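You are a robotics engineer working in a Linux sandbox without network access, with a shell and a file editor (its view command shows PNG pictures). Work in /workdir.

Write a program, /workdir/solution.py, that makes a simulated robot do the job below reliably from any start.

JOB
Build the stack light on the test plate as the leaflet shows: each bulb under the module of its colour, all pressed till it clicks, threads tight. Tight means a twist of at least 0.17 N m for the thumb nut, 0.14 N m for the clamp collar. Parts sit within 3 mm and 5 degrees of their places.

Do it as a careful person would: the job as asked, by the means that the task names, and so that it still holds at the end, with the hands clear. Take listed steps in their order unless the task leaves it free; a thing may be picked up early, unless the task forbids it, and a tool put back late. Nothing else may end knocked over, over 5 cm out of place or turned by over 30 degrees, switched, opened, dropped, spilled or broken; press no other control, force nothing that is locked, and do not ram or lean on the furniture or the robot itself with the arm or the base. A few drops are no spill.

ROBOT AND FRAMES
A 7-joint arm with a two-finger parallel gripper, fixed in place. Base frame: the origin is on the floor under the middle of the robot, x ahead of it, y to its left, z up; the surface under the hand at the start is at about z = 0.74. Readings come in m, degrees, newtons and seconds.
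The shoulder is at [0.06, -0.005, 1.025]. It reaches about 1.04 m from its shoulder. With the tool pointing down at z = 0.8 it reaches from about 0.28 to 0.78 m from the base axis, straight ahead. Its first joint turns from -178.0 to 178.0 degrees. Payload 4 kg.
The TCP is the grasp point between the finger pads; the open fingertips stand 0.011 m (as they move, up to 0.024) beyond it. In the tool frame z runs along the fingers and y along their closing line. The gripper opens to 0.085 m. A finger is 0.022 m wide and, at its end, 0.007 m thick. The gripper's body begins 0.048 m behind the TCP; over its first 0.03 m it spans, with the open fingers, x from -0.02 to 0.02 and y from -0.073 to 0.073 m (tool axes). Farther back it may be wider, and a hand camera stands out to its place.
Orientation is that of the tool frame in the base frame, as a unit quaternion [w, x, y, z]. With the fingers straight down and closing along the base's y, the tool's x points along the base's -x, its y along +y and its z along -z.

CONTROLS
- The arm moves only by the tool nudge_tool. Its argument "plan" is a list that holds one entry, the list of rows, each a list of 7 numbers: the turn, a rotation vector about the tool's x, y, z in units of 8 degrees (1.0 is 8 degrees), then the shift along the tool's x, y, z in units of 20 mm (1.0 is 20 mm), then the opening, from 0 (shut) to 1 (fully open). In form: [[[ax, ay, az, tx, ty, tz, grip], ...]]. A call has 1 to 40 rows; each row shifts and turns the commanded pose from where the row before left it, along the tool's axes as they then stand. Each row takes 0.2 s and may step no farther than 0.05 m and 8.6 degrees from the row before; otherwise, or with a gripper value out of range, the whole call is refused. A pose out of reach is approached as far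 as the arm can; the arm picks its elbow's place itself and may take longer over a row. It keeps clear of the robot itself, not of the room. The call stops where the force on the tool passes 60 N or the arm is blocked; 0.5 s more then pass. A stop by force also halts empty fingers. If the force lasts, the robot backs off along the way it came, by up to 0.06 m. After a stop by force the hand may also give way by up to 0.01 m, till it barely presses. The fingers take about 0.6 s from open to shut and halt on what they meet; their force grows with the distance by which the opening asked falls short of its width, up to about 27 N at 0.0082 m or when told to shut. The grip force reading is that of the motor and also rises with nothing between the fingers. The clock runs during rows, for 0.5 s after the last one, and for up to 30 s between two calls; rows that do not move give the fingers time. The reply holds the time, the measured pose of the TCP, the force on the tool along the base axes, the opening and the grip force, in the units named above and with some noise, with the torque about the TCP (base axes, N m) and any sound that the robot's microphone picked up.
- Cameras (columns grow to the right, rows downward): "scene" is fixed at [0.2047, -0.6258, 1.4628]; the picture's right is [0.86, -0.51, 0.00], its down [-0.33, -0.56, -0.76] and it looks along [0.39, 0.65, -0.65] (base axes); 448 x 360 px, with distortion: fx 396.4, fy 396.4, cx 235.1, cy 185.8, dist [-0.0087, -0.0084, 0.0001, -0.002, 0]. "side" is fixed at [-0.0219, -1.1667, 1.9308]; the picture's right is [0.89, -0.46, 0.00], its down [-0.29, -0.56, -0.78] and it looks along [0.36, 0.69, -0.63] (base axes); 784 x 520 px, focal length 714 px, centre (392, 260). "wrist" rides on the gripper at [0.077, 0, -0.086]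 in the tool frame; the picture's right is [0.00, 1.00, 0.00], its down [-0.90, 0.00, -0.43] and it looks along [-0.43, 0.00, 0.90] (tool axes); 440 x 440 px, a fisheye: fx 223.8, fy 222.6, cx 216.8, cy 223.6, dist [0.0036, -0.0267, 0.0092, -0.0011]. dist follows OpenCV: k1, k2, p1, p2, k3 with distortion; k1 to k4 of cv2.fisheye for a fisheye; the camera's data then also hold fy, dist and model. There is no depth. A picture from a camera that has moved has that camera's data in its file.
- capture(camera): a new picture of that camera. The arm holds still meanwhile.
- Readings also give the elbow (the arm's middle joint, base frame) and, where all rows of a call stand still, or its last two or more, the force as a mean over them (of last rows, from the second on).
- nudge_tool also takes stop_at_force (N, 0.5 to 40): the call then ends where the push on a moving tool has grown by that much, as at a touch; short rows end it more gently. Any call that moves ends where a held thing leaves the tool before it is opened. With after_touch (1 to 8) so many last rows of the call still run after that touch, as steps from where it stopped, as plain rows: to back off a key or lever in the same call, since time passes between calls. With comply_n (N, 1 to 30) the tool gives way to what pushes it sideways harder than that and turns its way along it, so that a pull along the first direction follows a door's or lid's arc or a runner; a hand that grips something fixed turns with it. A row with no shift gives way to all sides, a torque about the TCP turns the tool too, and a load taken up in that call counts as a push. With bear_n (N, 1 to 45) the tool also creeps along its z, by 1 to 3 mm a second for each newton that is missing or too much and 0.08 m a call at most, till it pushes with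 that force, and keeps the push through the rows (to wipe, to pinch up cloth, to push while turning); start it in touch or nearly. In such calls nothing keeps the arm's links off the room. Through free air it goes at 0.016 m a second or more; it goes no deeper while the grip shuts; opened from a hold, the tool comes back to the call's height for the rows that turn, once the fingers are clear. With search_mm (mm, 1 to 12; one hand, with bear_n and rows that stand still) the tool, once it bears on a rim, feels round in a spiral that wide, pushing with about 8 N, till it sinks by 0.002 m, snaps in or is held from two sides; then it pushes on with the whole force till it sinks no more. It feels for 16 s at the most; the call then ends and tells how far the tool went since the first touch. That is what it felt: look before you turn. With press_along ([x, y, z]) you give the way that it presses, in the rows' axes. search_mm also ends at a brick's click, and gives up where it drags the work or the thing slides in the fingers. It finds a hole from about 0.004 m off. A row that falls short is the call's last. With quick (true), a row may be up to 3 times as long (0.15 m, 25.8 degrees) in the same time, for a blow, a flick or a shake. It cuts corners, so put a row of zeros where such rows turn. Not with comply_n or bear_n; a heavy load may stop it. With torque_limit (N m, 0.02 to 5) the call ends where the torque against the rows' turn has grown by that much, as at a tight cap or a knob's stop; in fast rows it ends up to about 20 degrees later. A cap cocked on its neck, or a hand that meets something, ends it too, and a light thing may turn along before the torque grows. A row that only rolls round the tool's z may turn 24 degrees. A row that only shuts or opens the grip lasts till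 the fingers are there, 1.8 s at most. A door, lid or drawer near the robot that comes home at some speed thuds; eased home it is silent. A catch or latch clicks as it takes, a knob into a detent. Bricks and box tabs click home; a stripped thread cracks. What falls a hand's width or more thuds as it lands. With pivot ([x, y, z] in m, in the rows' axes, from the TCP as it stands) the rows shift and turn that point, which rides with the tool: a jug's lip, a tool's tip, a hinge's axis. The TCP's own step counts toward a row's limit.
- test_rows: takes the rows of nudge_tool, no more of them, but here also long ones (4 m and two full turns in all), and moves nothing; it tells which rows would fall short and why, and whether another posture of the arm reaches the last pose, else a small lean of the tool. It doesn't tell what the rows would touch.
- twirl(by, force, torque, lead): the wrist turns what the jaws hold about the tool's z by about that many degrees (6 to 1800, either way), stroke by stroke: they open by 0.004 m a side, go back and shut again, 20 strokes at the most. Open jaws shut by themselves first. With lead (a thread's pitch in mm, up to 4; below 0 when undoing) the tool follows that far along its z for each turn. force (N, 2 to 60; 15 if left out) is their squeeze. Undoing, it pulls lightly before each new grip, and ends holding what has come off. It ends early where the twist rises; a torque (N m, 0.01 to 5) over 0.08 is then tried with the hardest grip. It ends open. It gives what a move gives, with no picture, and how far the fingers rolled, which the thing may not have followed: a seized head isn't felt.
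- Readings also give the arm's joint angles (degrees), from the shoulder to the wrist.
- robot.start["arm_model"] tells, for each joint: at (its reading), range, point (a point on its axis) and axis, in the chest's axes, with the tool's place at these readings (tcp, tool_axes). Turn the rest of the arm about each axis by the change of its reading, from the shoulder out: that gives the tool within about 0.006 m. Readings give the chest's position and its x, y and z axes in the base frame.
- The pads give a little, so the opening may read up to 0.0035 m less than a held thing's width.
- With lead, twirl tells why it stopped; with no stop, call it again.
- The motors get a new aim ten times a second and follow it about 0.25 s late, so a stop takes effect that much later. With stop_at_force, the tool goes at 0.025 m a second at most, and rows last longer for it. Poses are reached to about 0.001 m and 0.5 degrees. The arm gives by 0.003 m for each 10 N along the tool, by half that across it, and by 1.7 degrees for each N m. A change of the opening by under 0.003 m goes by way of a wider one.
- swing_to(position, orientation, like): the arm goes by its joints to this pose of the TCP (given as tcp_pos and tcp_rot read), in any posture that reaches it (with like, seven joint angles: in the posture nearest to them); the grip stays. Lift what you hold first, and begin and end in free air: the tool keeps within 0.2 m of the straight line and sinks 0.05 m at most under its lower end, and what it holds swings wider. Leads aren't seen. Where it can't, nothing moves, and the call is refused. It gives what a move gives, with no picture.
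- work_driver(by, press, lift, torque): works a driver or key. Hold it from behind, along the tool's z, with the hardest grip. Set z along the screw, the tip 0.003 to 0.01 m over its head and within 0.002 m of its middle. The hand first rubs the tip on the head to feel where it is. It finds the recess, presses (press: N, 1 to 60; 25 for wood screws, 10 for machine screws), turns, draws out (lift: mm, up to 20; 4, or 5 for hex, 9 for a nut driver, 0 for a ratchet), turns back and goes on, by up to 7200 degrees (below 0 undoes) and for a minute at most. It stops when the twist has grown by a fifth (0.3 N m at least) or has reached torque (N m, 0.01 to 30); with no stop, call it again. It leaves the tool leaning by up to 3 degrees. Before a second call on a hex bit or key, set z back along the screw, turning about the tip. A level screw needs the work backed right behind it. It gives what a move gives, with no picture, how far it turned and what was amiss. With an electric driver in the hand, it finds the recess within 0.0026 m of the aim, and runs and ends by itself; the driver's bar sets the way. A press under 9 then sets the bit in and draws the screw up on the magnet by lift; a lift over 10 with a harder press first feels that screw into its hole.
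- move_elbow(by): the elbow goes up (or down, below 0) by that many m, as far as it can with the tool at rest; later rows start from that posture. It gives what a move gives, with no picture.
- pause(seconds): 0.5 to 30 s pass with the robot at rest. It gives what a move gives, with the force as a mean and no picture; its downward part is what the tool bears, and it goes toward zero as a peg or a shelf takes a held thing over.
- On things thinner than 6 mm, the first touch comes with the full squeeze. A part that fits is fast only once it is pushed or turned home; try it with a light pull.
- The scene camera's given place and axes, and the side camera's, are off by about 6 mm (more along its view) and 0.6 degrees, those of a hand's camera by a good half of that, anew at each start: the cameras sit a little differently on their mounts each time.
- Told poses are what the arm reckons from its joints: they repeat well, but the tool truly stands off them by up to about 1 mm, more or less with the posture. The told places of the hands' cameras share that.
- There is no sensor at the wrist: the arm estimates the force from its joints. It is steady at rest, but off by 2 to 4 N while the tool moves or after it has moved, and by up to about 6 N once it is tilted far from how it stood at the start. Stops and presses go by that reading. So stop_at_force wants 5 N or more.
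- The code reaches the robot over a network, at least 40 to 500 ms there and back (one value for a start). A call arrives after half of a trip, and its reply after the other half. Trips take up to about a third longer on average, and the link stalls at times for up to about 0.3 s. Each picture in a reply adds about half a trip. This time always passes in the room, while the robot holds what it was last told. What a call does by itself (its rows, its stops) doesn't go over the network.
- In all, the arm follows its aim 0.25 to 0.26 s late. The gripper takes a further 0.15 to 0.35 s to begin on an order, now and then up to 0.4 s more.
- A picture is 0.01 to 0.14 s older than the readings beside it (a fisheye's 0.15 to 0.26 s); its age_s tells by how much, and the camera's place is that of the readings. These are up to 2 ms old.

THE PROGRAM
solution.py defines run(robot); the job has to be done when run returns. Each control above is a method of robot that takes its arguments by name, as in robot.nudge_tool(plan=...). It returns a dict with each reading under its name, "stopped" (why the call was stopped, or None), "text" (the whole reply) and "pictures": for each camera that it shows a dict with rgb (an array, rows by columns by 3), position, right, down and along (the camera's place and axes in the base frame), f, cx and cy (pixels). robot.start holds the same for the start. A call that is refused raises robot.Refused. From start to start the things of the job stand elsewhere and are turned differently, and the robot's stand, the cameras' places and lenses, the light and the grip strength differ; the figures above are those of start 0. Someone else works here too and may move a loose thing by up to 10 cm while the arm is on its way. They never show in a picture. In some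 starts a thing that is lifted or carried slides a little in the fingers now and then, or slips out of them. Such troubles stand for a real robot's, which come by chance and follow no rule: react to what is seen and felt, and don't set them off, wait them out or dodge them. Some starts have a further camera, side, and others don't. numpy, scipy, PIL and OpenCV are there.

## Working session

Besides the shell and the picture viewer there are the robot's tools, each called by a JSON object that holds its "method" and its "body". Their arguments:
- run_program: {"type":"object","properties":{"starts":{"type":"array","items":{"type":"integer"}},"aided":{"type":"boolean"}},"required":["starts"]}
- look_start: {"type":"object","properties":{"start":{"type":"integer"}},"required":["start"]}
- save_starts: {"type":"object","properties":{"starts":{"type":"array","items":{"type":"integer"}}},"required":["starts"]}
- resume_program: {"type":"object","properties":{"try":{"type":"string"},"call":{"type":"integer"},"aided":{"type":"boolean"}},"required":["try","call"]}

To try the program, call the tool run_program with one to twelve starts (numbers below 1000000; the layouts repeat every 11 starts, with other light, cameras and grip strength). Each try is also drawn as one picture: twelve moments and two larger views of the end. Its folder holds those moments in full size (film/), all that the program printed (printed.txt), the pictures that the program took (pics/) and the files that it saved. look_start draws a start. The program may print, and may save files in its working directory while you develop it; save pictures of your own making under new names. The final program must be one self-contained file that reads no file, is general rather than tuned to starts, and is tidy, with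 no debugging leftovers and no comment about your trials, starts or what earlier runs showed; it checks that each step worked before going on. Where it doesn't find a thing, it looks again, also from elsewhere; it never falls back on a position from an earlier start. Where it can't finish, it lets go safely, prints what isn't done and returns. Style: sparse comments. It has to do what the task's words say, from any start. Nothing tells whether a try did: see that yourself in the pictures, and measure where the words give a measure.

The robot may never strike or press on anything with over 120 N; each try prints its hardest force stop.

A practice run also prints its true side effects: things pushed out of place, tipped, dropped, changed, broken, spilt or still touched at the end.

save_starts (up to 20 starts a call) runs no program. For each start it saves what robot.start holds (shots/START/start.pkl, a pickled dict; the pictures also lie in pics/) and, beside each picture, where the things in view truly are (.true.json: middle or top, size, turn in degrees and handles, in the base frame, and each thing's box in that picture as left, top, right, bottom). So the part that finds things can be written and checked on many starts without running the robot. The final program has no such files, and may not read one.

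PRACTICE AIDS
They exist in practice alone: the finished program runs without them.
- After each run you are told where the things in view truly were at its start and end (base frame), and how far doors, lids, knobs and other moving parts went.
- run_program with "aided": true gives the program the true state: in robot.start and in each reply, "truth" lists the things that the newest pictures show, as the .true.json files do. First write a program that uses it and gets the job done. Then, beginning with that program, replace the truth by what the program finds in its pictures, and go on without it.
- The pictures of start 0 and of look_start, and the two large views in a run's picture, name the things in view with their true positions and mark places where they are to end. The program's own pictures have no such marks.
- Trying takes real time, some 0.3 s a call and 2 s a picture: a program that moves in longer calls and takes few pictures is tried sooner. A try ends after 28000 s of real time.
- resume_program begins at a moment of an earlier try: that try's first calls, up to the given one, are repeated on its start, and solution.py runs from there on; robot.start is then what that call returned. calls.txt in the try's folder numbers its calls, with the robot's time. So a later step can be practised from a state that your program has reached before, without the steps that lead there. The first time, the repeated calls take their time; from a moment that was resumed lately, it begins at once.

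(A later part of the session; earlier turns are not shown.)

```bash
cd /workdir; cat src/c_world.py
```

```text
# ---------------------------------------------------------------- the bench

class Part:
    def __init__(self, name, host=None, aside=0.0):
        self.name, self.kind, self.shape = name, name.split()[-1], SHAPES[name]
        self.fit, self.thread = FITS[self.kind], THREADS.get(self.kind)
        self.clicks = not self.thread and name != 'foot'
        self.host, self.aside = host, aside
        self.attempts = self.slides = self.mistaken = self.silences = self.turns = 0
        self.lose(None)

    @property
    def middle(self):
        return self.pose(UP * self.shape.height / 2)

    def lose(self, near):
        self.pose, self.state, self.last_seen, self.lead = None, 'loose', near, near
        self.sweeps, self.followed, self.candidate = 0, [], (0.0, None)


def hulls(shape, pose):
    return [pose(solid.hull()) for solid in shape.solids]


def flipped(shape, pose):
    return pose @ Pose(UP * shape.height, rot_y(180))


def quarter_turns(pose):
    """0 for a part that stands upright, 1 for one on its side, 2 for one upside down."""
    return round(angle(pose.axis, UP) / 90)


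def askew(pose):
    return abs(angle(pose.axis, UP) - 90 * quarter_turns(pose)) > (10 if quarter_turns(pose) == 1 else 4)


def stands(shape):
    return [standing((0, 0), yaw=yaw) for yaw in range(0, 1 if shape.round else 180, 10)]


def rests(shape):
    """The ways a part can rest, each with its middle over the origin."""
    if not shape.round:
        return [standing((0, 0), yaw=yaw) for yaw in range(0, 180, 3)]
    count = round(1600 * max(shape.radius, shape.height / 2))
    turns = [rot_z(yaw) @ rot_y(90) for yaw in np.linspace(0, 360, count, endpoint=False)]
    lying = [Pose(UP * (TABLE + shape.radius) - turn[:, 2] * shape.height / 2, turn) for turn in turns]
    return [standing((0, 0)), flipped(shape, standing((0, 0))), *lying]


def leans(shape):
    """The ways a part can lean in a socket or on a post: about its lower end if it is slim, else about its middle."""
    pivot = 0.0 if shape.height > 3 * shape.radius else shape.height / 2
    turns = flat_disc(0.5, 0.0035 / max(shape.height - pivot, shape.radius))
    return [moved(standing((0, 0)), np.append(np.zeros(3), turn), pivot) for turn in turns]


def in_tiles(cells):
    keys = np.unique(np.floor(cells / 0.036), axis=0, return_inverse=True)[1].ravel()
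    return [cells[keys == k] for k in np.unique(keys) if (keys == k).sum() > 2]


def nearest(views, point, count=4):
    near = [view for view in views if view.at(view.shown, view.project(point))]
    return sorted(near, key=lambda view: np.linalg.norm(view.eye.p - point))[:count]


def best_pose(views, shape, poses, shifts):
    """Gives the mean area whose colours agree, its share of what is possible, and the pose."""
    best = (0.0, 0.0, None)
    for pose in poses if views else ():
        got, most = np.mean([view.colour_scores(shape, pose, shifts) for view in views], 0)
        i = got.argmax()
        if got[i] > best[0]:
            best = (got[i], got[i] / most[i], pose.shifted(shifts[i]))
    return best


class GroundMap:
    """How often each cell just above the table got each label."""
    STEP = 0.004

    def __init__(self, views, height=0.008):
        xs, ys = np.arange(0.1, 1.2, self.STEP), np.arange(-0.8, 0.8, self.STEP)
        self.points = grid(xs, ys, [TABLE + height]).reshape(len(xs), len(ys), 3)
        votes = np.zeros((len(xs), len(ys), 10), np.float32)
        for view in views:
            weight = np.linalg.norm(self.points - view.eye.p, axis=-1, keepdims=True) ** -3
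            votes += np.eye(10, dtype=np.float32)[view.at(view.labels, view.project(self.points))] * weight
        self.votes = votes / (votes[..., 1:].sum(-1, keepdims=True) + 1e-6)

    def share(self, *labels):
        return self.votes[..., labels].sum(-1)

    def find(self, inside, around, length, width, open_side=False):
        """The rectangle that is best filled in one map and bordered in another."""
        ticks = np.arange(-int(length / 2 / self.STEP) - 8, int(length / 2 / self.STEP) + 9) * self.STEP
        cells = grid(ticks, ticks, [0]).reshape(len(ticks), len(ticks), 3)
        best = (-1, None)
        for yaw in range(-180 if open_side else 0, 180, 3):
            local = cells @ rot_z(yaw)
            out = (np.abs(local[..., :2]) - [length / 2, width / 2]).max(-1)
            body = (out < 0).astype(np.float32)
            border = ((out > 0.004) & (out < 0.02) & ((local[..., 1] < width / 2) | (not open_side))).astype(np.float32)
            score = cv2.filter2D(inside, -1, body / body.sum()) * cv2.filter2D(around, -1, border / border.sum())
            if score.max() > best[0]:
                best = (score.max(), standing(self.points.reshape(-1, 3)[score.argmax()], yaw=yaw))
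        return best[1] if best[0] > 0.5 else None

    def table(self):
        bare = cv2.morphologyEx((self.share(BARE) > 0.6).astype(np.uint8), cv2.MORPH_OPEN, np.ones((3, 3)))
        _, pieces, stats, _ = cv2.connectedComponentsWithStats(bare)
        cells = self.points[pieces == 1 + stats[1:, cv2.CC_STAT_AREA].argmax()][:, :2]
        (x, y), size, yaw = cv2.minAreaRect(cells.astype(np.float32))
        return standing((x, y), yaw=yaw), np.array(size) / 2


class Bench:
    """What is known of the table, the fixtures and the parts."""

    def __init__(self):
        foot = Part('foot')
        pole = Part('pole', foot)
        self.parts = [foot, Part('nut', aside=-STUD), Part('nut', aside=STUD), pole, Part('collar', pole), Part('housing', pole)]
        for colour in COLOURS:
            self.parts += [Part(f'{colour} {kind}', self.parts[-1]) for kind in ('bulb', 'module')]
        for name in ('buzzer', 'cap'):
            self.parts.append(Part(name, self.parts[-1]))
        self.plate = self.rack = self.leaflet = self.table = self.tint = None
        self.mount = np.zeros(6)

    def prepare(self, view):
        view.adjust(self.mount)
        view.mask_hand()
        if self.tint is None:
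            below = np.linalg.norm(view.ground()[..., :2] - view.eye.p[:2], axis=-1) < 0.25
            self.tint = np.median(view.tint()[below & view.clear], 0)
        view.classify(self.tint)
        return view

    def find_plate(self, views):
        ground = GroundMap(views)
        self.plate = ground.find(ground.share(DARK, MID, LIGHT), ground.share(BARE, SHADE), 0.17, 0.09)
        return self.plate is not None

    def find_fixtures(self, views):
        ground = GroundMap(views)
        light, bare = ground.share(LIGHT), ground.share(BARE, SHADE)
        self.table = ground.table()
        self.rack = ground.find(light, bare, 0.245, 0.037)
        if self.rack is not None:
            self.rack = align(views, RACK, self.rack, SLIDE_AND_TURN, reaches=(4, 3, 2))[0]
        inner = self.inset(ground.points) > 0
        strip = ground.find(light * inner, np.where(inner, bare, 1 - light), 0.42, 0.03, open_side=True)
        if strip is not None:
            self.leaflet = Pose(strip([0, -0.018, 0]), strip.R)

    def refit_fixtures(self, views):
        others = self.others(None)
        if self.rack is not None:
            self.rack = refit(nearest(views, self.rack.p, 5), RACK, self.rack, others, 0.005)[0]
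        if self.leaflet is not None:
            self.leaflet = refit(nearest(views, self.leaflet.p, 6), LEAFLET, self.leaflet, others, 0.005)[0]

    def fixtures(self):
        return [(s, p) for s, p in ((PLATE, self.plate), (RACK, self.rack), (LEAFLET, self.leaflet)) if p is not None]

    def things(self, without=()):
        return self.fixtures() + [(p.shape, p.pose) for p in self.parts
                                  if p.pose is not None and p.state != 'held' and p not in without]

    def inset(self, points):
        """How far points lie inside the table's edge."""
        pose, half = self.table
        return (half - np.abs(pose.local(points)[..., :2])).min(-1)

    def unexplained(self, view):
        """The picture with its labels blanked where known things account for them."""
        labels, ground = view.labels.copy(), view.ground()
        labels[(self.inset(ground) < 0.004) & (labels >= SHADE) & np.isin(labels, (BLUE, AMBER, RED), invert=True)] = 0
        labels[self.inset(ground) < -0.06] = UNSEEN
        for shape, pose in self.things():
            cover = view.cover(hulls(shape, pose), 4 if shape is LEAFLET else 1)
            labels[cover & (labels < BLUE if shape in (PLATE, RACK) else True)] = UNSEEN
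        view = copy.copy(view)
        view.labels = labels
        return view

    def seat(self, part):
        base = self.plate if part.host is None else part.host.pose if self.is_due(part) else self.seat(part.host)
        return Pose(base([part.aside, 0, part.fit.rise]), base.R)

    def is_due(self, part):
        return part.host is None or part.host.state == 'seated'

    def over_seat(self, part):
        """Whether a part that fell or was left there stands upright on its seat or just above."""
        seat = self.seat(part)
        return (np.linalg.norm((part.pose.p - seat.p)[:2]) < 0.003 and angle(part.pose.axis, UP) < 4
                and (part.shape.round or abs(part.pose.R[:, 0] @ seat.R[:, 1]) < 0.04))

    def lost_at_seat(self, part):
        return (part.pose is None and part.last_seen is not None and self.is_due(part)
                and np.linalg.norm((part.last_seen - self.seat(part).p)[:2]) < 0.05)

    def loose(self):
        return [p for p in self.parts if p.state == 'loose' and p.pose is not None]

    def room(self, tools, balls, without=(), most=0.03):
        """The least gap from the balls and the forearm, at any of the poses, to the things or the wall behind the table."""
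        points = np.vstack([np.vstack([tool(balls[:, :3]), np.linspace(*forearm(tool), 9)]) for tool in tools])
        radii = np.tile(np.append(balls[:, 3], [0.055] * 9), len(tools))
        gaps = [most]
        feared = [(p.shape, self.seat(p).raised(min(p.fit.entry, 0.027))) for p in self.parts if self.lost_at_seat(p)]
        for shape, pose in self.things(without) + feared:
            near = np.linalg.norm(points - pose.p, axis=1) < math.hypot(shape.radius, shape.height) + radii + most
            if near.any():
                gaps.append((shape.distance(pose.local(points[near])) - radii[near]).min())
        if self.table is not None:
            pose, half = self.table
            k = np.abs(pose.R[0, :2]).argmax()
            gaps.append((half[k] - pose.local(points)[:, k] * np.sign(pose.R[0, k]) - radii).min())
        return min(gaps)

    def others(self, part):
        return [(p.shape, p.pose) for p in self.parts if p.pose is not None and p is not part]

    def agreement(self, view, part):
        """How well a picture agrees with the part's known place; None where it hardly shows that place."""
        shifts = flat_disc(0.002, 0.001)
        got, most = view.colour_scores(part.shape, part.pose, shifts, self.others(part))
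        return (got / most).max() if most.min() > 0.5 * view.full_score(part.shape, part.pose) else None

    def verify(self, view, without=None):
        """Forgets the places of loose parts that have gone from where the picture should show them."""
        gone = [p for p in self.loose() if p is not without and np.linalg.norm(p.middle - view.eye.p) < 0.32
                and (quality := self.agreement(view, p)) is not None and quality < 0.15
                and (quality < 0 or refit([view], p.shape, p.pose, self.others(p), 0.002)[1] < 0.4)]
        for part in gone:
            LOG('gone', part.name, part.middle.round(3), round(self.agreement(view, part), 2))
        for part in gone:
            part.lose(part.middle)
        return gone

    def stray_cells(self, views, heights=(0.004, 0.014)):
        """Places on the table where something unexplained stands, in small groups."""
        pose, half = self.table
        cells = pose(grid(np.arange(-half[0], half[0], 0.003), np.arange(-half[1], half[1], 0.003), [0]))
        cells = cells[np.linalg.norm(cells[:, :2], axis=1) < 1.0]
        stray = np.zeros(len(cells), bool)
        for height in heights:
            full = seen = 0
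            for view in views:
                labels, uv = view.labels, view.project(cells + UP * height)
                near = np.linalg.norm(cells - view.eye.p, axis=1) < 0.25 + view.eye.p[2] - TABLE
                full = full + near * view.at(cv2.dilate((labels > SHADE).astype(np.uint8), np.ones((3, 3))), uv)
                seen = seen + near * (view.at(labels, uv) > 0)
            stray |= full > 0.55 * np.maximum(seen, 1)
        return in_tiles(cells[stray] * [1, 1, 0])

    def search_standing(self, views):
        """Explains the things on the table by upright parts, the largest match first."""
        missing = [p for p in self.parts if p.pose is None]
        views = [self.unexplained(view) for view in views]
        tiles = self.stray_cells(views)

        def judge(name, i):
            near, shape = nearest(views, tiles[i].mean(0) + UP * (TABLE + 0.01)), SHAPES[name]
            return best_pose(near, shape, stands(shape), tiles[i][::1 if shape.round else 2])

        queue = {(name, i): judge(name, i) for name in {p.name for p in missing} for i in range(len(tiles))}
        while queue:
            name, i = key = max(queue, key=lambda k: queue[k][0])
            part, before = next((p for p in missing if p.name == name and p.pose is None), None), queue.pop(key)[0]
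            if part is None or before < 60:
                continue
            area, quality, pose = judge(name, i)
            if area < 0.95 * before:
                queue[key] = area, quality, pose
            elif quality > 0.6:
                near = nearest(views, pose.p + UP * 0.01)
                pose, support = align(near, part.shape, pose, freedom_of(part.shape, pose))
                share = area / np.mean([view.full_score(part.shape, pose) for view in near] or [np.inf])
                LOG(name, pose.p.round(4), pose.axis.round(1), round(area), round(share, 2), round(quality, 2), round(support, 2))
                if support > 0.3 and share > 0.25:
                    part.pose = pose
                    for view in views:
                        view.labels[view.cover(hulls(part.shape, pose), 1)] = UNSEEN

    def rack_holes(self):
        return [] if self.rack is None else [standing(self.rack([x, 0, 0]), 0.004) for x in (-0.0975, 0.0975)]

    def search_rack(self, views):
        """Looks for the pole in the rack's end holes."""
        pole = next(p for p in self.parts if p.name == 'pole')
        if pole.pose is not None:
            return
        for hole in self.rack_holes():
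            near = nearest(views, hole(UP * 0.06))
            _, quality, pose = best_pose(near, pole.shape, [hole], flat_disc(0.005, 0.001))
            if quality > 0.55:
                pose, support = align(near, pole.shape, pose, SLIDE)
                LOG('pole', pose.p.round(4), round(quality, 2), round(support, 2))
                if support > 0.3:
                    pole.pose = pose

    def table_spots(self, views, part):
        """Places on the table whose colours suit the part best, each as cells and the poses to try in them."""
        views, poses, found = [self.unexplained(view) for view in views], rests(part.shape), []
        for tile in self.stray_cells(views, (0.004, 0.014, part.shape.height - 0.006)):
            near = nearest(views, tile.mean(0) + UP * (TABLE + 0.01))
            area, quality, pose = best_pose(near, part.shape, poses, tile[::2])
            if area > 30 and quality > 0.2:
                found.append((area * quality, pose(UP * part.shape.height / 2) * [1, 1, 0]))
        return [(spot + flat_disc(0.012, 0.0015), poses) for _, spot in sorted(found, key=lambda f: -f[0])[:4]]

    def sockets(self, part):
        """Places where a fallen part may be caught: its seat, and for the pole the rack."""
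        shape, spans = part.shape, []
        if self.is_due(part):
            spans.append((self.seat(part).p, -0.006 if part.thread else 0, part.fit.entry + 0.003))
        if part.name == 'pole':
            spans += [(hole.p, 0, 0.011) for hole in self.rack_holes()]
        poses = leans(shape) + [flipped(shape, standing((0, 0)))] if shape.round else rests(shape)
        return [(base + UP * (np.arange(low, high, 0.001)[:, None] - TABLE), poses) for base, low, high in spans]

    def perches(self, part):
        """Places on the tops of fixed things where a fallen part may rest."""
        fixed = [thing for thing in self.things(self.loose()) if thing[0] is not LEAFLET]
        solids = [(solid, pose) for shape, pose in fixed for solid in shape.solids if solid.radius > 0.01]
        tiles = []
        for solid, pose in solids:
            cells = flat_disc(solid.radius + 0.003, 0.0015) + UP * solid.top
            cells = pose(cells[solid.distance(cells) < 0.003])
            covered = np.any([other.distance(at.local(cells + UP * 0.003)) < 0.002 for other, at in solids], 0)
            tiles += in_tiles(cells[~covered] - UP * TABLE)
        return [(tile, rests(part.shape)) for tile in tiles]

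    def guesses(self, views, part, places):
        """The likeliest few poses of each attitude."""
        found = []
        for tile, poses in places:
            near = nearest(views, tile.mean(0) + UP * (TABLE + 0.01), 3)
            for pose in poses if len(near) > 1 else ():
                scores = edge_scores(near, part.shape, pose, tile) + colour_shares(near, part.shape, pose, tile) / 2
                found.append((scores.max(), pose.shifted(tile[scores.argmax()])))
        poses = [pose for _, pose in sorted(found, key=lambda f: -f[0])]
        return [pose for turns, count in enumerate((5, 12, 4)) for pose in [p for p in poses if quarter_turns(p) == turns][:count]]

    def misfit(self, shape, pose):
        """How deep a part would stick in the table or in the flat things on it, or how far it would float."""
        points = part_balls(shape, pose)[:, :3]
        gaps = [(solid.distance(at.local(points)).min(), isinstance(solid, Block))
                for other, at in self.things() for solid in other.solids] + [(points[:, 2].min() - TABLE, True)]
        return max(min(gap for gap, _ in gaps), -min(gap for gap, flat in gaps if flat))

    def weigh(self, views, part, guess):
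        """Fits a guess, level and leaning; gives for each fit its merit, the edge points met, and the pose."""
        shape, others = part.shape, self.others(part)
        near = nearest(views, guess(UP * shape.height / 2))
        if len(near) < 2:
            return
        level = refit(near, shape, guess, others, 0.002)[0]
        leaning = align(near, shape, level, np.eye(6), others, reaches=(5, 4, 3, 2, 1.5))[0]
        for pose, handicap in ((level, 0.08 * askew(level)), (leaning, 0.08)):
            met, support = edges_met(near, shape, pose, others)
            quality = colour_shares(near, shape, pose, np.zeros((1, 3)), others)[0]
            LOG(part.name, pose(UP * shape.height / 2).round(4), pose.axis.round(2), round(met), round(support, 2), round(quality, 2))
            yield support + quality / 2 - handicap - max(self.misfit(shape, pose) - 0.0015, 0) / 0.012, met, pose

    def best_fit(self, views, part, places):
        """Of fits that are nearly as good, takes the one that explains more edges."""
        fits = [fit for guess in self.guesses(views, part, places) for fit in self.weigh(views, part, guess)]
        merit, met, pose = max(fits, key=lambda fit: fit[0], default=(0.0, 0.0, None))
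        rivals = [fit for fit in fits if fit[0] > merit - 0.25]
        return merit, max(rivals, key=lambda fit: fit[0] + 0.4 * fit[1] / (met + 1))[2] if rivals else None

    def search_fallen(self, views, part):
        """Looks for a part in any attitude, on the table and on other things.
        What is far off or unclear becomes a lead for a closer look, and is taken only if nothing better turns up."""
        fresh = [view.without_edges_of([thing for thing in self.things() if thing[0] is not LEAFLET]) for view in views]
        merit, pose = self.best_fit(fresh, part, self.table_spots(views, part))
        for places, handicap in ((self.sockets, 0.05), (self.perches, 0.15)):
            if merit < 0.9:
                score, there = self.best_fit(fresh, part, places(part))
                if score - handicap > merit:
                    merit, pose = score - handicap, there
        LOG('found', part.name, round(merit, 2), pose and (pose(UP * part.shape.height / 2).round(4), pose.axis.round(2)))
        if merit > 0.45:
            middle = pose(UP * part.shape.height / 2)
            if sum(np.linalg.norm(view.eye.p - middle) < 0.29 for view in nearest(views, middle)) < 2:
                merit = min(merit - 0.2, 0.7)
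            if merit > part.candidate[0]:
                part.candidate = merit, pose
            if part.lead is None and all(np.linalg.norm((middle - place)[:2]) > 0.04 for place in part.followed):
                part.lead = middle
        leniency = 0.08 * part.sweeps if part.lead is None else 0.0
        if part.candidate[0] > 0.72 + 0.05 * part.mistaken - leniency:
            part.pose, part.lead = part.candidate[1], None

    def find_missing(self, views):
        self.search_rack(views)
        for part in sorted((p for p in self.parts if p.pose is None), key=lambda p: -p.shape.areas.sum()):
            self.search_fallen(views, part)
```

```bash
cd /workdir; cat src/d_arm.py src/e_plan.py
```

```text
# ---------------------------------------------------------------- the arm

SHOULDER = np.array([0.06, 0.0, 1.025])
UPPER_ARM, FOREARM, HAND = 0.4208, 0.3143, 0.3095
WIDE = 0.085
CAMERA = np.array([0.077, 0.0, -0.086])


class Setback(Exception):
    """A step did not work; another attempt may."""


def bearing(point):
    return heading(point - SHOULDER)


def tool_axes(yaw, tilt=0.0):
    """Fingers down with the camera toward the yaw; the tilt swings the fingertips that way."""
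    return rot_z(yaw) @ rot_y(-tilt) @ np.diag([1.0, -1.0, -1.0])


def attitude(tool):
    """The tool's lean, as a rotation vector, and its yaw, counted so that the wrist does not wind up."""
    lean = unit(np.cross(-UP, tool.axis)) * angle(-UP, tool.axis)
    yaw = heading(spin(lean, -1) @ tool.R[:, 0])
    return lean, bearing(tool.p) + wrap(yaw - bearing(tool.p))


def between(a, b, shares):
    (lean_a, yaw_a), (lean_b, yaw_b) = attitude(a), attitude(b)
    return [Pose(a.p + (b.p - a.p) * s, spin(lean_a + (lean_b - lean_a) * s, 1) @ tool_axes(yaw_a + (yaw_b - yaw_a) * s))
            for s in shares]


def path(a, b, step):
    (lean_a, yaw_a), (lean_b, yaw_b) = attitude(a), attitude(b)
    turn = abs(yaw_b - yaw_a) + np.linalg.norm(lean_b - lean_a)
    count = max(1, math.ceil(np.linalg.norm(b.p - a.p) / step), math.ceil(turn / 8))
    return between(a, b, np.arange(1, count + 1) / count)


def forearm(tool):
    """The elbow and the wrist for a pose of the tool, with the elbow up."""
    wrist = tool.p - HAND * tool.axis
    far, out = np.linalg.norm(wrist - SHOULDER), unit(wrist - SHOULDER)
    along = min((far ** 2 + UPPER_ARM ** 2 - FOREARM ** 2) / (2 * far), UPPER_ARM)
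    return SHOULDER + out * along + unit(UP - out * out[2]) * math.sqrt(UPPER_ARM ** 2 - along ** 2), wrist


def reachable(tool, slack=0.0):
    """Whether the arm gets there with its joints well off their limits."""
    elbow, wrist = forearm(tool)
    way = unit(wrist - elbow)
    unrolled = unit(way - tool.axis * (way @ tool.axis))
    return (0.27 < np.linalg.norm(wrist - SHOULDER) < 0.715 + slack and 10 < angle(way, tool.axis) < 110
            and angle(unrolled, tool.R[:, 0]) < 155)


class Arm:
    def __init__(self, robot):
        self.robot, self.clicks = robot, 0
        self.read(robot.start)
        self.opening = min(self.width, WIDE)
        self.from_camera = View(robot.start['pictures']['wrist'], self.tool, self.width).told.inverse() @ self.tool

    def read(self, reply):
        w, *xyz = reply['tcp_rot']
        self.tool = Pose(np.array(reply['tcp_pos'], float), Rotation.from_quat([*xyz, w]).as_matrix())
        self.width, self.joints = reply['grip_width'], reply['joint angles']
        heard = str(reply.get('heard'))
        self.clicks += heard.count('snap') - heard.count('pop')
        if reply.get('heard'): LOG('  heard', heard)
        self.rolled = reply.get('fingers rolled', 0)
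        return reply['stopped'] or ''

    def call(self, name, **arguments):
        """Gives the reason why the call was stopped, if it was."""
        try:
            return self.read(getattr(self.robot, name)(**arguments))
        except self.robot.Refused as why:
            raise Setback(f'{name} was refused: {why}')

    def nudge(self, steps, **options):
        rows = [[*map(float, step), float(self.opening / WIDE)] for step in steps]
        for first in range(0, len(rows), 40):
            if stopped := self.call('nudge_tool', plan=[rows[first:first + 40]], **options):
                return stopped
        return ''

    def move(self, *goals, step=0.04, **options):
        steps, here = [], self.tool
        for goal in goals:
            for there in path(here, goal, step):
                turn = Rotation.from_matrix(here.R.T @ there.R).as_rotvec(degrees=True)
                steps.append([*turn / 8, *here.local(there.p) / 0.02])
                here = there
            steps.append(np.zeros(6))
        return self.nudge(steps + [np.zeros(6)], **options)

    def feel(self, goal, force=6, step=0.005):
        """Moves slowly and tells whether something was touched."""
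        return bool(self.move(goal, step=step, stop_at_force=force))

    def bear(self, force, distance=0.0, **options):
        """Creeps straight down until the tool pushes with the force, and keeps pushing."""
        rows = min(7 + round(max(distance, 0) / 0.003), 40)
        self.nudge(np.zeros((rows, 6)), bear_n=force, press_along=(-UP @ self.tool.R).tolist(), **options)

    def grip(self, opening):
        self.opening = opening
        self.nudge(np.zeros((2, 6)))

    def roll_to(self, joint):
        turn = self.joints[6] - joint
        count = 1 + int(abs(turn) / 20)
        self.nudge([[0, 0, turn / count / 8, 0, 0, 0]] * count + [np.zeros(6)])

    def swing(self, tool):
        x, y, z, w = Rotation.from_matrix(tool.R).as_quat().tolist()
        return self.call('swing_to', position=tool.p.tolist(), orientation=[w, x, y, z], like=[0, 15, 0, 85, 0, 65, 0])

    def lift_elbow(self):
        if abs(self.joints[2]) > 25:
            self.call('move_elbow', by=0.3)

    def look(self):
        view = View(self.robot.capture(camera='wrist')['pictures']['wrist'], self.tool, self.width)
        self.tool = view.tool = view.told @ self.from_camera
        return view


# ---------------------------------------------------------------- planning

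FLOOR = 0.062
MARGIN = 0.01
STEEP = (50, -40)
Grip = namedtuple('Grip', 'part tool gate opening')


def endwise(hold):
    return abs(hold.axis[1]) > 0.8


def held_width(part, hold):
    return part.shape.height if endwise(hold) else part.fit.width


def upright_tilt(hold):
    """The tool's tilt at which a part held like this stands upright."""
    return 0.0 if endwise(hold) else math.degrees(math.atan2(hold.axis[0], -hold.axis[2]))


def squared(part, hold):
    """The hold after the pads have turned the part's axis parallel to themselves."""
    if endwise(hold):
        return hold
    waist, turn = hold(UP * part.fit.waist), np.cross(hold.axis, unit(hold.axis * [1, 0, 1]))
    axes = Rotation.from_rotvec(turn).as_matrix() @ hold.R
    return Pose(waist - axes[:, 2] * part.fit.waist, axes)


def twist_of(tool):
    return attitude(tool)[1] - bearing(tool.p)


def lowest(tool, balls):
    return (tool(balls[:, :3])[:, 2] - balls[:, 3]).min() - TABLE


def loaded(part, hold):
    return np.vstack([hand_balls(held_width(part, hold)), part_balls(part.shape, hold)])


def grip_pose(part, pose, yaw, tilt):
    """The tool's pose with the part between the pads. Steep grips leave room to set it down turned by a quarter."""
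    fit, axes, short = part.fit, tool_axes(yaw, tilt), part.shape.height < 0.02
    dip, span = PAD * abs(math.sin(math.radians(tilt))), PAD * math.cos(math.radians(tilt))
    past_axis, hold = min(fit.width / 2 - 0.002, PAD), Pose(pose.p, axes).inverse() @ pose
    if quarter_turns(pose) == 1:
        along = part.shape.height / 2 if endwise(hold) else fit.waist
        if tilt in STEEP:
            along = span + (-0.001 if short else max(0.0025, fit.waist - 0.0125))
        tips = pose(UP * along) + UP * (dip - past_axis)
    else:
        waist = fit.waist if quarter_turns(pose) == 0 else part.shape.height - fit.waist
        height = fit.tip if quarter_turns(pose) == 0 else max(0.0025, waist - 0.0125)
        ahead = (0.016 if short else past_axis) - span if tilt in STEEP else 0.004 * min(abs(tilt) / 20, 1)
        tips = pose(UP * fit.waist) + UP * (height - waist + dip) + rot_z(yaw)[:, 0] * ahead * np.sign(tilt)
    return Pose(tips - axes[:, 2] * fingertip(held_width(part, hold)), axes)


def grip_choices(part, pose, steep, makeshift):
    """Yields grips as (cost, yaw, tilt, shift). The pads shut across a part's lean, so as not to cock it.
    Makeshift grips, off the middle or from end to end, only serve to get a part out of a corner."""
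    ahead, lying = bearing(pose.p), quarter_turns(pose) == 1
    yaws = heading(-pose.axis) + np.arange(0, 360, 90 if makeshift else 180) if lying else ahead + np.arange(-135, 136, 15)
    tilts = STEEP if steep else (0, 8, 15, 22, 28, 36, 44, -10, -20)
    lifts = (0.0, 0.004) if quarter_turns(pose) == 0 and part.fit.tip > 0.01 else (0.0,)
    for yaw, tilt in zip(yaws, tilts) if lying and steep else itertools.product(yaws, tilts):
        along, across = rot_z(yaw).T[:2]
        slides = (0.0, -0.006, 0.006, -0.011, 0.011)[:1 if not makeshift else 5 if abs(pose.axis @ along) > 0.8 else 3]
        for lift, slide in itertools.product(lifts, slides) if abs(wrap(yaw - ahead)) < 140 else ():
            cost = abs(tilt) / 12 + abs(wrap(yaw - ahead)) / 120 + 10 * abs(pose.axis @ across) + lift / 0.005 + abs(slide) / 0.0015
            yield cost, yaw, tilt, UP * lift + along * slide


class Planner:
    """Chooses grips, places and routes that the arm can reach and that keep clear of everything."""

    def __init__(self, bench):
        self.bench = bench

    def gate(self, tool, balls, without=(), least=0.0):
        """The lowest pose above this one from which the hand can travel."""
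        for rise in max(least, FLOOR - lowest(tool, balls)) + np.arange(0, 0.13, 0.008):
            if not reachable(tool.raised(rise)):
                break
            if self.bench.room([tool.raised(rise)], balls, without) > MARGIN + 0.003:
                return tool.raised(rise)
        return None

    def shaft(self, tool, gate, opening, without):
        """The least gap round the open hand on its way between a pose and the gate above it."""
        if gate is None or not reachable(tool) or lowest(tool, hand_balls(opening)) < 0.0015:
            return -1.0
        return self.bench.room([tool] + path(tool, gate, 0.012), hand_balls(opening), without, 0.01)

    def grips(self, part, pose, steep=False, makeshift=False):
        """Grips on the part at a pose, the best first."""
        choices = list(itertools.product(grip_choices(part, pose, steep, makeshift), (0.016, 0.008)))
        queue = [(choice[0] + (0.016 - spare) / 0.012, i, None) for i, (choice, spare) in enumerate(choices)]
        heapq.heapify(queue)
        while queue:
            cost, i, grip = heapq.heappop(queue)
            if grip:
                yield grip
                continue
            (_, yaw, tilt, shift), spare = choices[i]
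            tool = grip_pose(part, pose, yaw, tilt).shifted(shift)
            hold = tool.inverse() @ pose
            opening = min(held_width(part, hold) + spare, WIDE)
            if not reachable(tool) or self.bench.room([tool], hand_balls(opening), [part], 0.003) < 0.0025:
                continue
            top = max(hull[:, 2].max() for hull in hulls(part.shape, pose)) - TABLE
            gate = self.gate(tool, hand_balls(opening), [part], top + 0.016 - lowest(tool, hand_balls(opening)))
            room = self.shaft(tool, gate, opening, [part])
            if room >= 0.0025 and self.gate(tool, loaded(part, hold), [part]):
                heapq.heappush(queue, (cost + (0.01 - room) / 0.004, i, Grip(part, tool, gate, opening)))

    def seats(self, part, hold):
        """Ways to bring a part that is held like this onto its seat, the handiest first."""
        if part.thread and abs(upright_tilt(hold)) > 3:
            return
        seat, opening = self.bench.seat(part), part.fit.width + 0.012
        tools = [Pose(seat.p, rot_z(turn) @ seat.R) @ hold.inverse() for turn in range(0, 360, 15 if part.shape.round else 180)]
        if part.thread and self.bench.room(tools, hand_balls(part.fit.width + 0.009), [part], 0.003) < 0.0015:
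            return
        for tool in sorted(tools, key=lambda t: abs(twist_of(t))):
            if abs(twist_of(tool)) < 140 and reachable(tool):
                gate = self.gate(tool, loaded(part, hold), [part], part.fit.entry + 0.013)
                if self.shaft(tool, gate, opening, [part]) >= 0.0015:
                    yield Grip(part, tool, gate, opening)

    def useful_grip(self, part, pose):
        """A grip that seats the part if it stands upright, or else one that turns it toward upright."""
        if quarter_turns(pose):
            return next(self.grips(part, pose, steep=True), None)
        return next((g for g in self.grips(part, pose) if any(self.seats(part, g.tool.inverse() @ pose))), None)

    def next_grip(self, part):
        """The grip to take next toward seating the part, and whether it is the one that seats it."""
        seat = self.bench.seat(part)
        holds = [grip_pose(part, seat, bearing(seat.p), tilt).inverse() @ seat for tilt in (0, 15)]
        crowded = seat.p
        if any(any(self.seats(part, hold)) for hold in holds):
            if not askew(part.pose) and part.mistaken < 2 and (grip := self.useful_grip(part, part.pose)):
                return grip, quarter_turns(part.pose) == 0
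            if grip := next(self.grips(part, part.pose, makeshift=True), None):
                return grip, False
            crowded = part.middle
        gaps = {p: np.linalg.norm((p.middle - crowded)[:2]) - p.shape.radius for p in self.bench.loose() if p is not part}
        for other in sorted(gaps, key=gaps.get):
            if gaps[other] < 0.1 and (grip := next(self.grips(other, other.pose, makeshift=True), None)):
                return grip, False
        part.lose(part.middle)
        raise Setback(f'there is no way to grip the {part.name}')

    def free_spots(self, part, near):
        pose, half = self.bench.table
        spots = pose(grid(np.arange(-half[0], half[0], 0.025), np.arange(-half[1], half[1], 0.025), [0.01]))
        reach = np.linalg.norm((spots - SHOULDER)[:, :2], axis=1)
        spots = spots[(reach > 0.36) & (reach < 0.64) & (self.bench.inset(spots) > 0.05 + part.shape.radius)
                      & (np.linalg.norm(spots - self.bench.plate.p, axis=1) > 0.12)]
        room = np.min([shape.distance(at.local(spots)) for shape, at in self.bench.things([part])], 0) - part.shape.radius
        order = np.argsort(np.linalg.norm((spots - near)[:, :2], axis=1) - 4 * np.minimum(room, 0.06))
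        return spots[order][room[order] > 0.02]

    def resting_places(self, part, hold, near):
        """Ways to set a held part down on the table, as nearly upright as the grip allows."""
        up, width = upright_tilt(hold), held_width(part, hold)
        opening = min(width + 0.012, WIDE)
        tilt = min((t for t in up + np.arange(-180, 181, 90) if -48 < t < 58), key=lambda t: abs(t - up))
        for spot in self.free_spots(part, near)[:60]:
            for twist in (0, -45, 45, -90, 90, -120, 120):
                tool = Pose(np.zeros(3), tool_axes(bearing(spot) + twist, tilt))
                middle = (tool @ hold)(UP * part.shape.height / 2)
                low = min(lowest(tool, part_balls(part.shape, hold)), lowest(tool, hand_balls(width)) - 0.0016)
                tool = tool.shifted(np.append((spot - middle)[:2], -low))
                if reachable(tool) and self.bench.room([tool], loaded(part, hold), [part]) > 0.008:
                    gate = self.gate(tool, loaded(part, hold), [part])
                    if self.shaft(tool, gate, opening, [part]) > 0.005:
                        yield Grip(part, tool, gate, opening)

    def viewpoint(self, spot, height, balls):
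        """A pose with the camera over a spot of the table, or as near to that as the hand can go."""
        for shift in sorted(grid([0, -0.05, -0.1, 0.05], [0, -0.08, 0.08], [0, 0.05, 0.1]), key=np.linalg.norm):
            eye = np.array([spot[0], spot[1], TABLE + height]) + shift
            axes = tool_axes(bearing(eye) / 2, 20 if np.linalg.norm((eye - SHOULDER)[:2]) > 0.56 else 10)
            tool = Pose(eye - axes @ CAMERA, axes)
            if reachable(tool) and self.bench.room([tool], balls) > 0.025:
                return tool
        return None

    def route(self, start, goal, balls):
        """Poses that lead from one gate to another, by way of two others at the most."""
        margin = min(MARGIN, self.bench.room([start, goal], balls) - 0.002)
        floor = min(FLOOR, lowest(start, balls), lowest(goal, balls)) - 0.006

        def free(tools):
            return (all(reachable(tool, 0.01) and lowest(tool, balls) > floor for tool in tools)
                    and self.bench.room(tools, balls, most=margin) >= margin)

        def share(point):
            return np.linalg.norm(point - start.p) / (np.linalg.norm(point - start.p) + np.linalg.norm(point - goal.p) + 1e-9)

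        if free(path(start, goal, 0.015)):
            return [goal]
        points = [*grid(np.arange(0.3, 0.85, 0.07), np.arange(-0.5, 0.55, 0.08), TABLE + np.arange(0.12, 0.45, 0.06)),
                  *[end.p + UP * rise for end in (start, goal) for rise in (0.03, 0.06, 0.1, 0.16, 0.24)]]
        points.sort(key=lambda p: np.linalg.norm(p - start.p) + np.linalg.norm(p - goal.p))
        firsts, lasts = [], []
        for point in points[:250]:
            via = Pose(point, between(start, goal, [share(point)])[0].R)
            if not free([via]):
                continue
            first, last = free(path(start, via, 0.015)), free(path(via, goal, 0.015))
            if first and last:
                return [via, goal]
            if first or last:
                for other in (lasts if first else firsts)[:4]:
                    if free(path(via, other, 0.015)):
                        return [via, other, goal] if first else [other, via, goal]
                (firsts if first else lasts).append(via)
        raise Setback('there is no free way for the hand')
```

```bash
cd /workdir; cat src/f_job.py
```

```text
# ---------------------------------------------------------------- the job

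SWEEPS = ((0.29, 0.27), (0.22, 0.2), (0.25, 0.34), (0.33, 0.14))


class Stuck(Exception):
    """The job cannot be finished."""


class Builder:
    def __init__(self, robot):
        self.arm, self.bench = Arm(robot), Bench()
        self.plan = Planner(self.bench)
        self.held = self.hold = self.hold_support = None
        self.clicked, self.doubts = [], []

    # -- moving and looking

    def balls(self, *openings):
        if self.held:
            return loaded(self.held, self.hold)
        return np.vstack([hand_balls(opening) for opening in {self.arm.opening, *openings}])

    def look(self):
        view = self.arm.look()
        if self.held:
            self.held.pose = self.arm.tool @ self.hold
        return self.bench.prepare(view)

    def check_grip(self):
        part = self.held
        if part and self.arm.width < held_width(part, self.hold) - 0.005:
            self.let_go()
            part.lose(self.arm.tool.p)
            self.arm.call('pause', seconds=1.5)
            raise Setback(f'the {part.name} slipped out of the fingers')
        if part:
            self.check_clicks()

    def check_clicks(self):
        """A click that is heard to come undone is taken to be the latest one."""
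        if self.arm.clicks < len(self.clicked):
            part = self.clicked.pop()
            part.lose(part.middle)
            raise Setback(f'the {part.name} came loose')

    def rise(self, *openings):
        """Goes straight up until the hand is free to travel."""
        here = self.arm.tool
        gate = self.plan.gate(here, self.balls(*openings)) or here.raised(0.06)
        if gate.p[2] > here.p[2] + 0.002:
            stopped = self.arm.move(gate, step=0.02)
            self.check_grip()
            if stopped:
                raise Setback(f'the way up was blocked: {stopped}')

    def travel(self, goal, opening=None):
        self.rise(*[] if opening is None else [opening])
        if opening is not None:
            self.arm.opening = opening
        self.arm.lift_elbow()
        stopped = self.arm.move(*self.plan.route(self.arm.tool, goal, self.balls()))
        self.check_grip()
        if stopped or np.linalg.norm(self.arm.tool.p - goal.p) > 0.006:
            raise Setback(f'the hand did not arrive: {stopped}')

    # -- finding things

    def views_over(self, spots, height):
        views = []
        for spot in spots:
            if tool := self.plan.viewpoint(spot, height, hand_balls(WIDE)):
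                try:
                    self.travel(tool, WIDE)
                    views.append(self.look())
                except Setback as why:
                    print(why)
        return views

    def views_of_table(self, height, width):
        spots = [(-0.13, -width), (0.1, -width), (0.1, 0), (0.1, width), (-0.13, width), (-0.13, 0)]
        return self.views_over(self.bench.plate.p[:2] + spots, height)

    def views_of_seat(self, part):
        """Looks at the part's seat from up to three sides."""
        top = self.bench.seat(part)(UP * (part.shape.height + min(part.fit.entry, 0.027)))
        for twist in (0, -80, 80):
            axes = tool_axes(bearing(top) + twist)
            tool = Pose(top + UP * 0.04 + axes[:, 0] * 0.02, axes)
            if reachable(tool) and self.bench.room([tool], hand_balls(WIDE)) > MARGIN:
                self.travel(tool, WIDE)
                yield self.look()

    def survey(self):
        """Finds the plate, the fixtures and the parts, and how the camera sits on the hand."""
        bench, views = self.bench, []
        for y in (0.0, 0.2, -0.2):
            self.arm.swing(Pose(np.array([0.45, y, 1.08]), tool_axes(0, 15)))
            self.arm.grip(WIDE)
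            views.append(self.look())
            if bench.find_plate(views):
                break
        else:
            raise Stuck('the test plate was not found')
        views += self.views_of_table(*SWEEPS[0])
        bench.find_plate(views)
        for twist in (0, -75, -140, 75, 140):
            axes = tool_axes(bearing(bench.plate.p) + twist)
            self.travel(Pose(bench.plate.p + UP * 0.1 - axes[:, 0] * 0.03, axes))
            views.append(self.look())
        bench.mount, (bench.plate,), _ = calibrate(views, [(PLATE, bench.plate)], bench.mount)
        bench.find_fixtures([bench.prepare(view) for view in views])
        bench.search_rack(views)
        bench.search_standing(views)
        found = bench.loose()
        bench.mount, (bench.plate, *poses), mad = calibrate(views, [(PLATE, bench.plate)] + [(p.shape, p.pose) for p in found], bench.mount)
        for part, pose in zip(found, poses):
            part.pose = pose
        bench.refit_fixtures([bench.prepare(view) for view in views])
        bench.find_missing(views)
        LOG('survey', len(found), 'mount', (bench.mount / MM).round(1), 'plate', bench.plate.p.round(4), round(heading(bench.plate.R[:, 0]), 2), round(mad, 3))

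    def locate(self, wanted):
        """Looks for every part whose place is not known: where there is a lead to it, then all over the table."""
        def worth_seeking(p):
            return p.pose is None and (p.lead is not None or p.sweeps < (len(SWEEPS) if p is wanted else 1))

        while lost := list(filter(worth_seeking, self.bench.parts)):
            part = min(lost, key=lambda p: (p.lead is None, p.sweeps))
            if part.lead is not None:
                views = list(self.views_of_seat(part)) if self.bench.lost_at_seat(part) and not part.followed else []
                views += self.views_over(part.lead[:2] + [(-0.06, -0.07), (-0.06, 0.07), (0.03, 0)], 0.19)
                part.followed.append(part.lead)
                part.lead = None
            else:
                views = self.views_of_table(*SWEEPS[part.sweeps])
                for other in lost:
                    other.sweeps += 1
            for view in views:
                self.bench.verify(view)
            self.bench.find_missing(views)
        if wanted.pose is None:
            raise Stuck(f'the {wanted.name} was not found')

    # -- picking up and setting down

    def sight(self, part, spread):
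        """Takes a close look at a part that is about to be gripped; gives how far it is from where it was thought to be."""
        view, before, others = self.look(), part.middle, self.bench.others(part)
        if len(view.outline(part.shape, part.pose, others)[0]) < 20:
            return np.zeros(3)
        pose, support = refit([view], part.shape, part.pose, others, spread)
        LOG('  sight', part.name, ((pose.p - part.pose.p) / MM).round(1), round(support, 2), self.bench.agreement(view, part))
        if gone := self.bench.verify(view, part if support > 0.35 else None):
            raise Setback(f'the {gone[0].name} has been moved')
        if support < 0.2:
            part.lose(before)
            part.mistaken += 1
            raise Setback(f'the {part.name} is not as it was seen before')
        part.pose = pose
        return part.middle - before

    def fit_hold(self, view, hold):
        """The held part's pose in the hand as a picture shows it, level shifts and the foot's turn only."""
        shape, tool = self.held.shape, self.arm.tool
        pose, support = align([view], shape, tool @ hold, freedom_of(shape, tool @ hold), stiffness=0.3)
        return tool.inverse() @ pose, support

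    def pick(self, grip):
        part, arm = grip.part, self.arm
        self.travel(grip.gate, grip.opening)
        goal = grip.tool.shifted(self.sight(part, 0.004))
        if arm.feel(goal):
            part.lose(part.middle)
            raise Setback(f'the fingers met something on their way to the {part.name}')
        goal = goal.shifted(self.sight(part, 0.001))
        if np.linalg.norm(goal.p - arm.tool.p) > 0.0008:
            arm.feel(goal)
        arm.grip(0)
        hold = squared(part, arm.tool.inverse() @ part.pose)
        if abs(arm.width - held_width(part, hold)) > 0.004:
            arm.grip(grip.opening)
            part.lose(part.middle)
            part.mistaken += 1
            raise Setback(f'the grip on the {part.name} failed')
        self.held, self.hold, part.state, part.mistaken = part, hold, 'held', 0
        self.hold, self.hold_support = self.fit_hold(self.look(), hold)
        LOG('  hold', (self.hold(UP * part.fit.waist) / MM).round(1), round(self.hold_support, 2), arm.width)

    def check_hold(self, view):
        """Follows small shifts of the held part. One picture cannot tell a sideways shift from a downward one."""
        part, (hold, support) = self.held, self.fit_hold(view, self.hold)
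        LOG('  in hand', ((hold.p - self.hold.p) / MM).round(2), round(support, 2), self.arm.width)
        shift = hold.p - self.hold.p
        if part.slides < 3 and (np.linalg.norm(shift) > 0.0013 + 0.0004 * part.slides or support < 0.6 * self.hold_support):
            part.slides += 1
            raise Setback(f'the {part.name} slid in the fingers')
        self.hold = hold.shifted(-shift / 2)
        part.pose = self.arm.tool @ self.hold

    def let_go(self):
        part, self.held = self.held, None
        self.arm.grip(min(held_width(part, self.hold) + 0.012, WIDE))
        part.pose, part.state = self.arm.tool @ self.hold, 'loose'

    def put_down(self, to_regrip):
        """Sets the held part on a free place of the table; if it is to be gripped anew, on one that suits that."""
        part, arm = self.held, self.arm
        places = list(itertools.islice(self.plan.resting_places(part, self.hold, arm.tool.p), 150))
        if not places:
            raise Stuck(f'there is no free place for the {part.name}')
        to_regrip = to_regrip and self.bench.is_due(part)
        place = next((s for s in places if to_regrip and self.plan.useful_grip(part, s.tool @ self.hold)), places[0])
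        self.travel(place.gate)
        touched = arm.feel(place.tool.raised(0.006)) or arm.feel(place.tool.raised(-0.008), step=0.002)
        self.check_grip()
        LOG('  put down', touched, ((arm.tool.p - place.tool.p) / MM).round(1))
        self.let_go()
        self.rise()
        part.lose(part.middle)

    def uncock(self, part):
        """Sets a part that hangs askew on the pole straight, lest it take the pole along."""
        axis, seat = part.pose.axis, self.bench.seat(part)
        on_pole = part.host and part.host.kind == 'pole' and np.linalg.norm((part.middle - seat.p)[:2]) < 0.005
        if on_pole and quarter_turns(part.pose) == 0:
            axes = spin(unit(np.cross(axis, UP)), angle(axis, UP)) @ part.pose.R
            self.arm.feel(Pose(np.append(seat.p[:2], part.middle[2] - part.shape.height / 2), axes) @ self.hold.inverse())

    def fetch(self, part):
        """Ends with the part in the hand, gripped so that it can be seated."""
        for _ in range(8):
            self.locate(part)
            grip, fit_to_seat = self.plan.next_grip(part)
            LOG('grip', grip.part.name, fit_to_seat, round(twist_of(grip.tool)), round(math.degrees(math.asin(grip.tool.R[2, 0]))))
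            self.pick(grip)
            if fit_to_seat:
                return
            self.uncock(grip.part)
            self.put_down(grip.part is part)
        raise Setback(f'the {part.name} could not be gripped the right way')

    # -- assembling

    def sight_stack(self, view, part):
        """Measures anew where the stack stands, by its foot or by the can on its top."""
        guide = part.host.host if part.host.kind == 'pole' else part.host
        pose, support = refit([view], guide.shape, guide.pose, self.bench.others(guide), 0.002)
        shift = (pose.p - guide.pose.p) * 0.7
        LOG('  stack', guide.name, (shift / 0.7 / MM).round(2), round(support, 2), self.bench.agreement(view, guide))
        for other in self.bench.parts:
            if other.state == 'seated' and support > 0.25:
                other.pose = other.pose.shifted(shift)

    def gap(self, part):
        return (self.arm.tool @ self.hold).p[2] - self.bench.seat(part).p[2]

    def is_home(self, part):
        self.check_grip()
        LOG('  gap', round(self.gap(part) / MM, 1), ((self.arm.tool @ self.hold).p - self.bench.seat(part).p)[:2].round(4) / MM)
        if part.clicks and self.gap(part) < -0.008:
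            part.host.lose(part.host.middle)
            raise Setback(f'the {part.host.name} is missing from its seat')
        return (part.clicks and not self.is_silent(part)) or self.gap(part) < 0.002

    def bear_home(self, part):
        """Pushes the held part down, feeling for the way in if need be; tells whether it got onto its seat."""
        force = 10 if part.clicks else 7
        self.arm.bear(force, self.gap(part))
        if not self.is_home(part):
            self.arm.bear(force, search_mm=3)
            self.check_grip()
            self.arm.bear(force, self.gap(part))
        return self.is_home(part)

    def insert(self, part):
        """Lowers the held part until it bears on its seat."""
        arm, fit, part.turns = self.arm, part.fit, 0
        for _ in range(3):
            way = next(self.plan.seats(part, self.hold), None)
            if way is None:
                raise Setback(f'the {part.name} cannot be seated with this grip')
            self.travel(way.gate)
            view = self.look()
            self.check_hold(view)
            if part.host:
                self.sight_stack(view, part)
            way = min(self.plan.seats(part, self.hold), key=lambda s: angle(s.tool.R[:, 0], way.tool.R[:, 0]), default=way)
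            any(arm.feel(way.tool.raised(height + 0.003)) for height in sorted({fit.entry, fit.close}, reverse=True))
            self.check_grip()
            if self.bear_home(part):
                return
            arm.move(arm.tool.raised(way.gate.p[2] - arm.tool.p[2]), step=0.01)
            self.check_grip()
        raise Setback(f'the {part.name} does not go onto its seat')

    def shows(self, view, part):
        quality = self.bench.agreement(view, part)
        support = refit([view], part.shape, part.pose, self.bench.others(part), 0.002)[1]
        LOG('  shows', part.name, quality and round(quality, 2), round(support, 2))
        return (0.4 if quality is None else quality) + 2 * support > 1.2

    def check_seated(self, part):
        """Makes sure that the part is on its seat, looking from other sides if need be."""
        self.rise()
        if not (self.shows(self.look(), part) or any(self.shows(view, part) for view in self.views_of_seat(part))):
            part.lose(part.middle)
            raise Setback(f'the {part.name} is not on its seat')

    def press(self, part):
        """Presses on the part's top with the shut fingers."""
        top = part.pose(UP * part.shape.height)
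        for tilt in (0, 10, 20):
            axes = tool_axes(bearing(top), tilt)
            tool = Pose(top - axes[:, 2] * fingertip(0), axes)
            if gate := self.plan.gate(tool, hand_balls(0)):
                self.travel(gate, 0)
                self.arm.bear(10, gate.p[2] - tool.p[2])
                self.arm.bear(30)
                LOG('  pressed', round((self.arm.tool.p[2] - tool.p[2]) / MM, 1))
                self.arm.move(gate)
                return

    def is_silent(self, part):
        return part.clicks and self.arm.clicks <= len(self.clicked)

    def click_home(self, part):
        """Lets go while still pushing, since a light pull undoes the click."""
        arm, seat = self.arm, self.bench.seat(part)
        if self.is_silent(part):
            arm.bear(18)
        self.let_go()
        if self.is_silent(part):
            LOG('  regrip')
            arm.move(arm.tool.shifted(seat.p - part.pose.p).raised(0.002))
            arm.grip(0)
            arm.bear(12, search_mm=4)
            arm.bear(15)
            arm.grip(part.fit.width + 0.012)
        part.pose, part.state = seat, 'seated'
        self.check_seated(part)
        if self.is_silent(part):
            self.press(part)

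    def comes_off(self, part):
        """Tries a screwed part with a light pull; it stays in the hand if it comes off."""
        arm = self.arm
        arm.grip(0)
        start = arm.tool
        self.held, self.hold, part.state = part, start.inverse() @ part.pose, 'held'
        if not arm.feel(start.raised(0.012), force=8, step=0.002):
            return True
        self.held, part.state = None, 'seated'
        arm.grip(part.fit.width + 0.009)
        arm.feel(start)
        return False

    def screw_home(self, part):
        """Runs the part down its thread, then tightens it well past what is asked, as the twist is felt only roughly."""
        arm, thread = self.arm, part.thread
        roll, yaw = arm.joints[6], heading(arm.tool.R[:, 0])
        self.held, part.state = None, 'seated'

        def twirl(**options):
            stopped = arm.call('twirl', lead=thread.pitch, **options)
            part.turns += arm.rolled / 360
            LOG('  twirl', stopped, arm.rolled, round(part.turns, 2), round((arm.tool @ self.hold).p[2] / MM - 740, 1), arm.width)
            arm.opening = part.fit.width + 0.009
            arm.roll_to(roll)
            part.pose = self.bench.seat(part).raised(-thread.length * min(part.turns / thread.turns, 1))
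            arm.feel(grip_pose(part, part.pose, yaw, 0))
            return 'torque asked for' in stopped

        snug = any(twirl(by=1800, torque=0.2) and part.turns > thread.turns - 0.3 for _ in range(5))
        if not snug and self.comes_off(part):
            raise Setback(f'the thread of the {part.name} did not take')
        snug = snug or any(twirl(by=1800, force=60, torque=0.2) for _ in range(2))
        for _ in range(2):
            twirl(by=120, force=60, torque=0.4)
        self.check_seated(part)
        if not snug:
            self.doubts.append(f'the {part.name} may not be screwed tight')

    def recover(self):
        """Frees the hand after a setback."""
        for _ in range(3):
            try:
                if self.held:
                    self.rise()
                    self.put_down(True)
                self.rise()
                return
            except Setback as why:
                print(why)
        raise Stuck('the hand cannot get free')

    def seat(self, part):
        self.locate(part)
        if part.clicks and not self.is_silent(part) and self.bench.over_seat(part):
            part.pose, part.state = self.bench.seat(part), 'seated'
            return
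        self.fetch(part)
        if not (self.bench.over_seat(part) and self.bear_home(part)):
            self.insert(part)
        if part.thread:
            self.screw_home(part)
        else:
            self.click_home(part)

    def mount(self, part):
        self.check_clicks()
        self.seat(part)
        self.check_clicks()
        if self.is_silent(part):
            part.silences += 1
            if part.silences < 2:
                raise Setback(f'the {part.name} did not click')
            self.doubts.append(f'the {part.name} was not heard to click')
        elif part.clicks:
            self.clicked.append(part)
        self.arm.clicks = len(self.clicked)

    def build(self):
        self.survey()
        while part := next((p for p in self.bench.parts if p.state != 'seated'), None):
            MARK(self, part)
            part.attempts += 1
            if part.attempts > 12:
                raise Stuck(f'the {part.name} could not be fitted')
            try:
                self.mount(part)
            except Setback as why:
                print(f'{why}; trying again')
                if part.state == 'seated':
                    part.lose(part.middle)
                self.recover()

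    def withdraw(self):
        """Lets go of whatever is held, low over the table, and takes the hand away."""
        try:
            self.recover()
            spot = self.bench.plate.p - [0.18, 0, 0]
            self.views_over([spot], 0.42)
        except (Stuck, Setback) as why:
            print(why)


def run(robot):
    builder = Builder(robot)
    try:
        builder.build()
    except (Stuck, Setback) as why:
        print(f'stopped: {why}')
    if builder.bench.plate is not None:
        builder.withdraw()
    left = builder.doubts + [f'the {p.name} is not fitted' for p in builder.bench.parts if p.state != 'seated']
    print('not done: ' + '; '.join(left) if left else 'the stack light is built')
```

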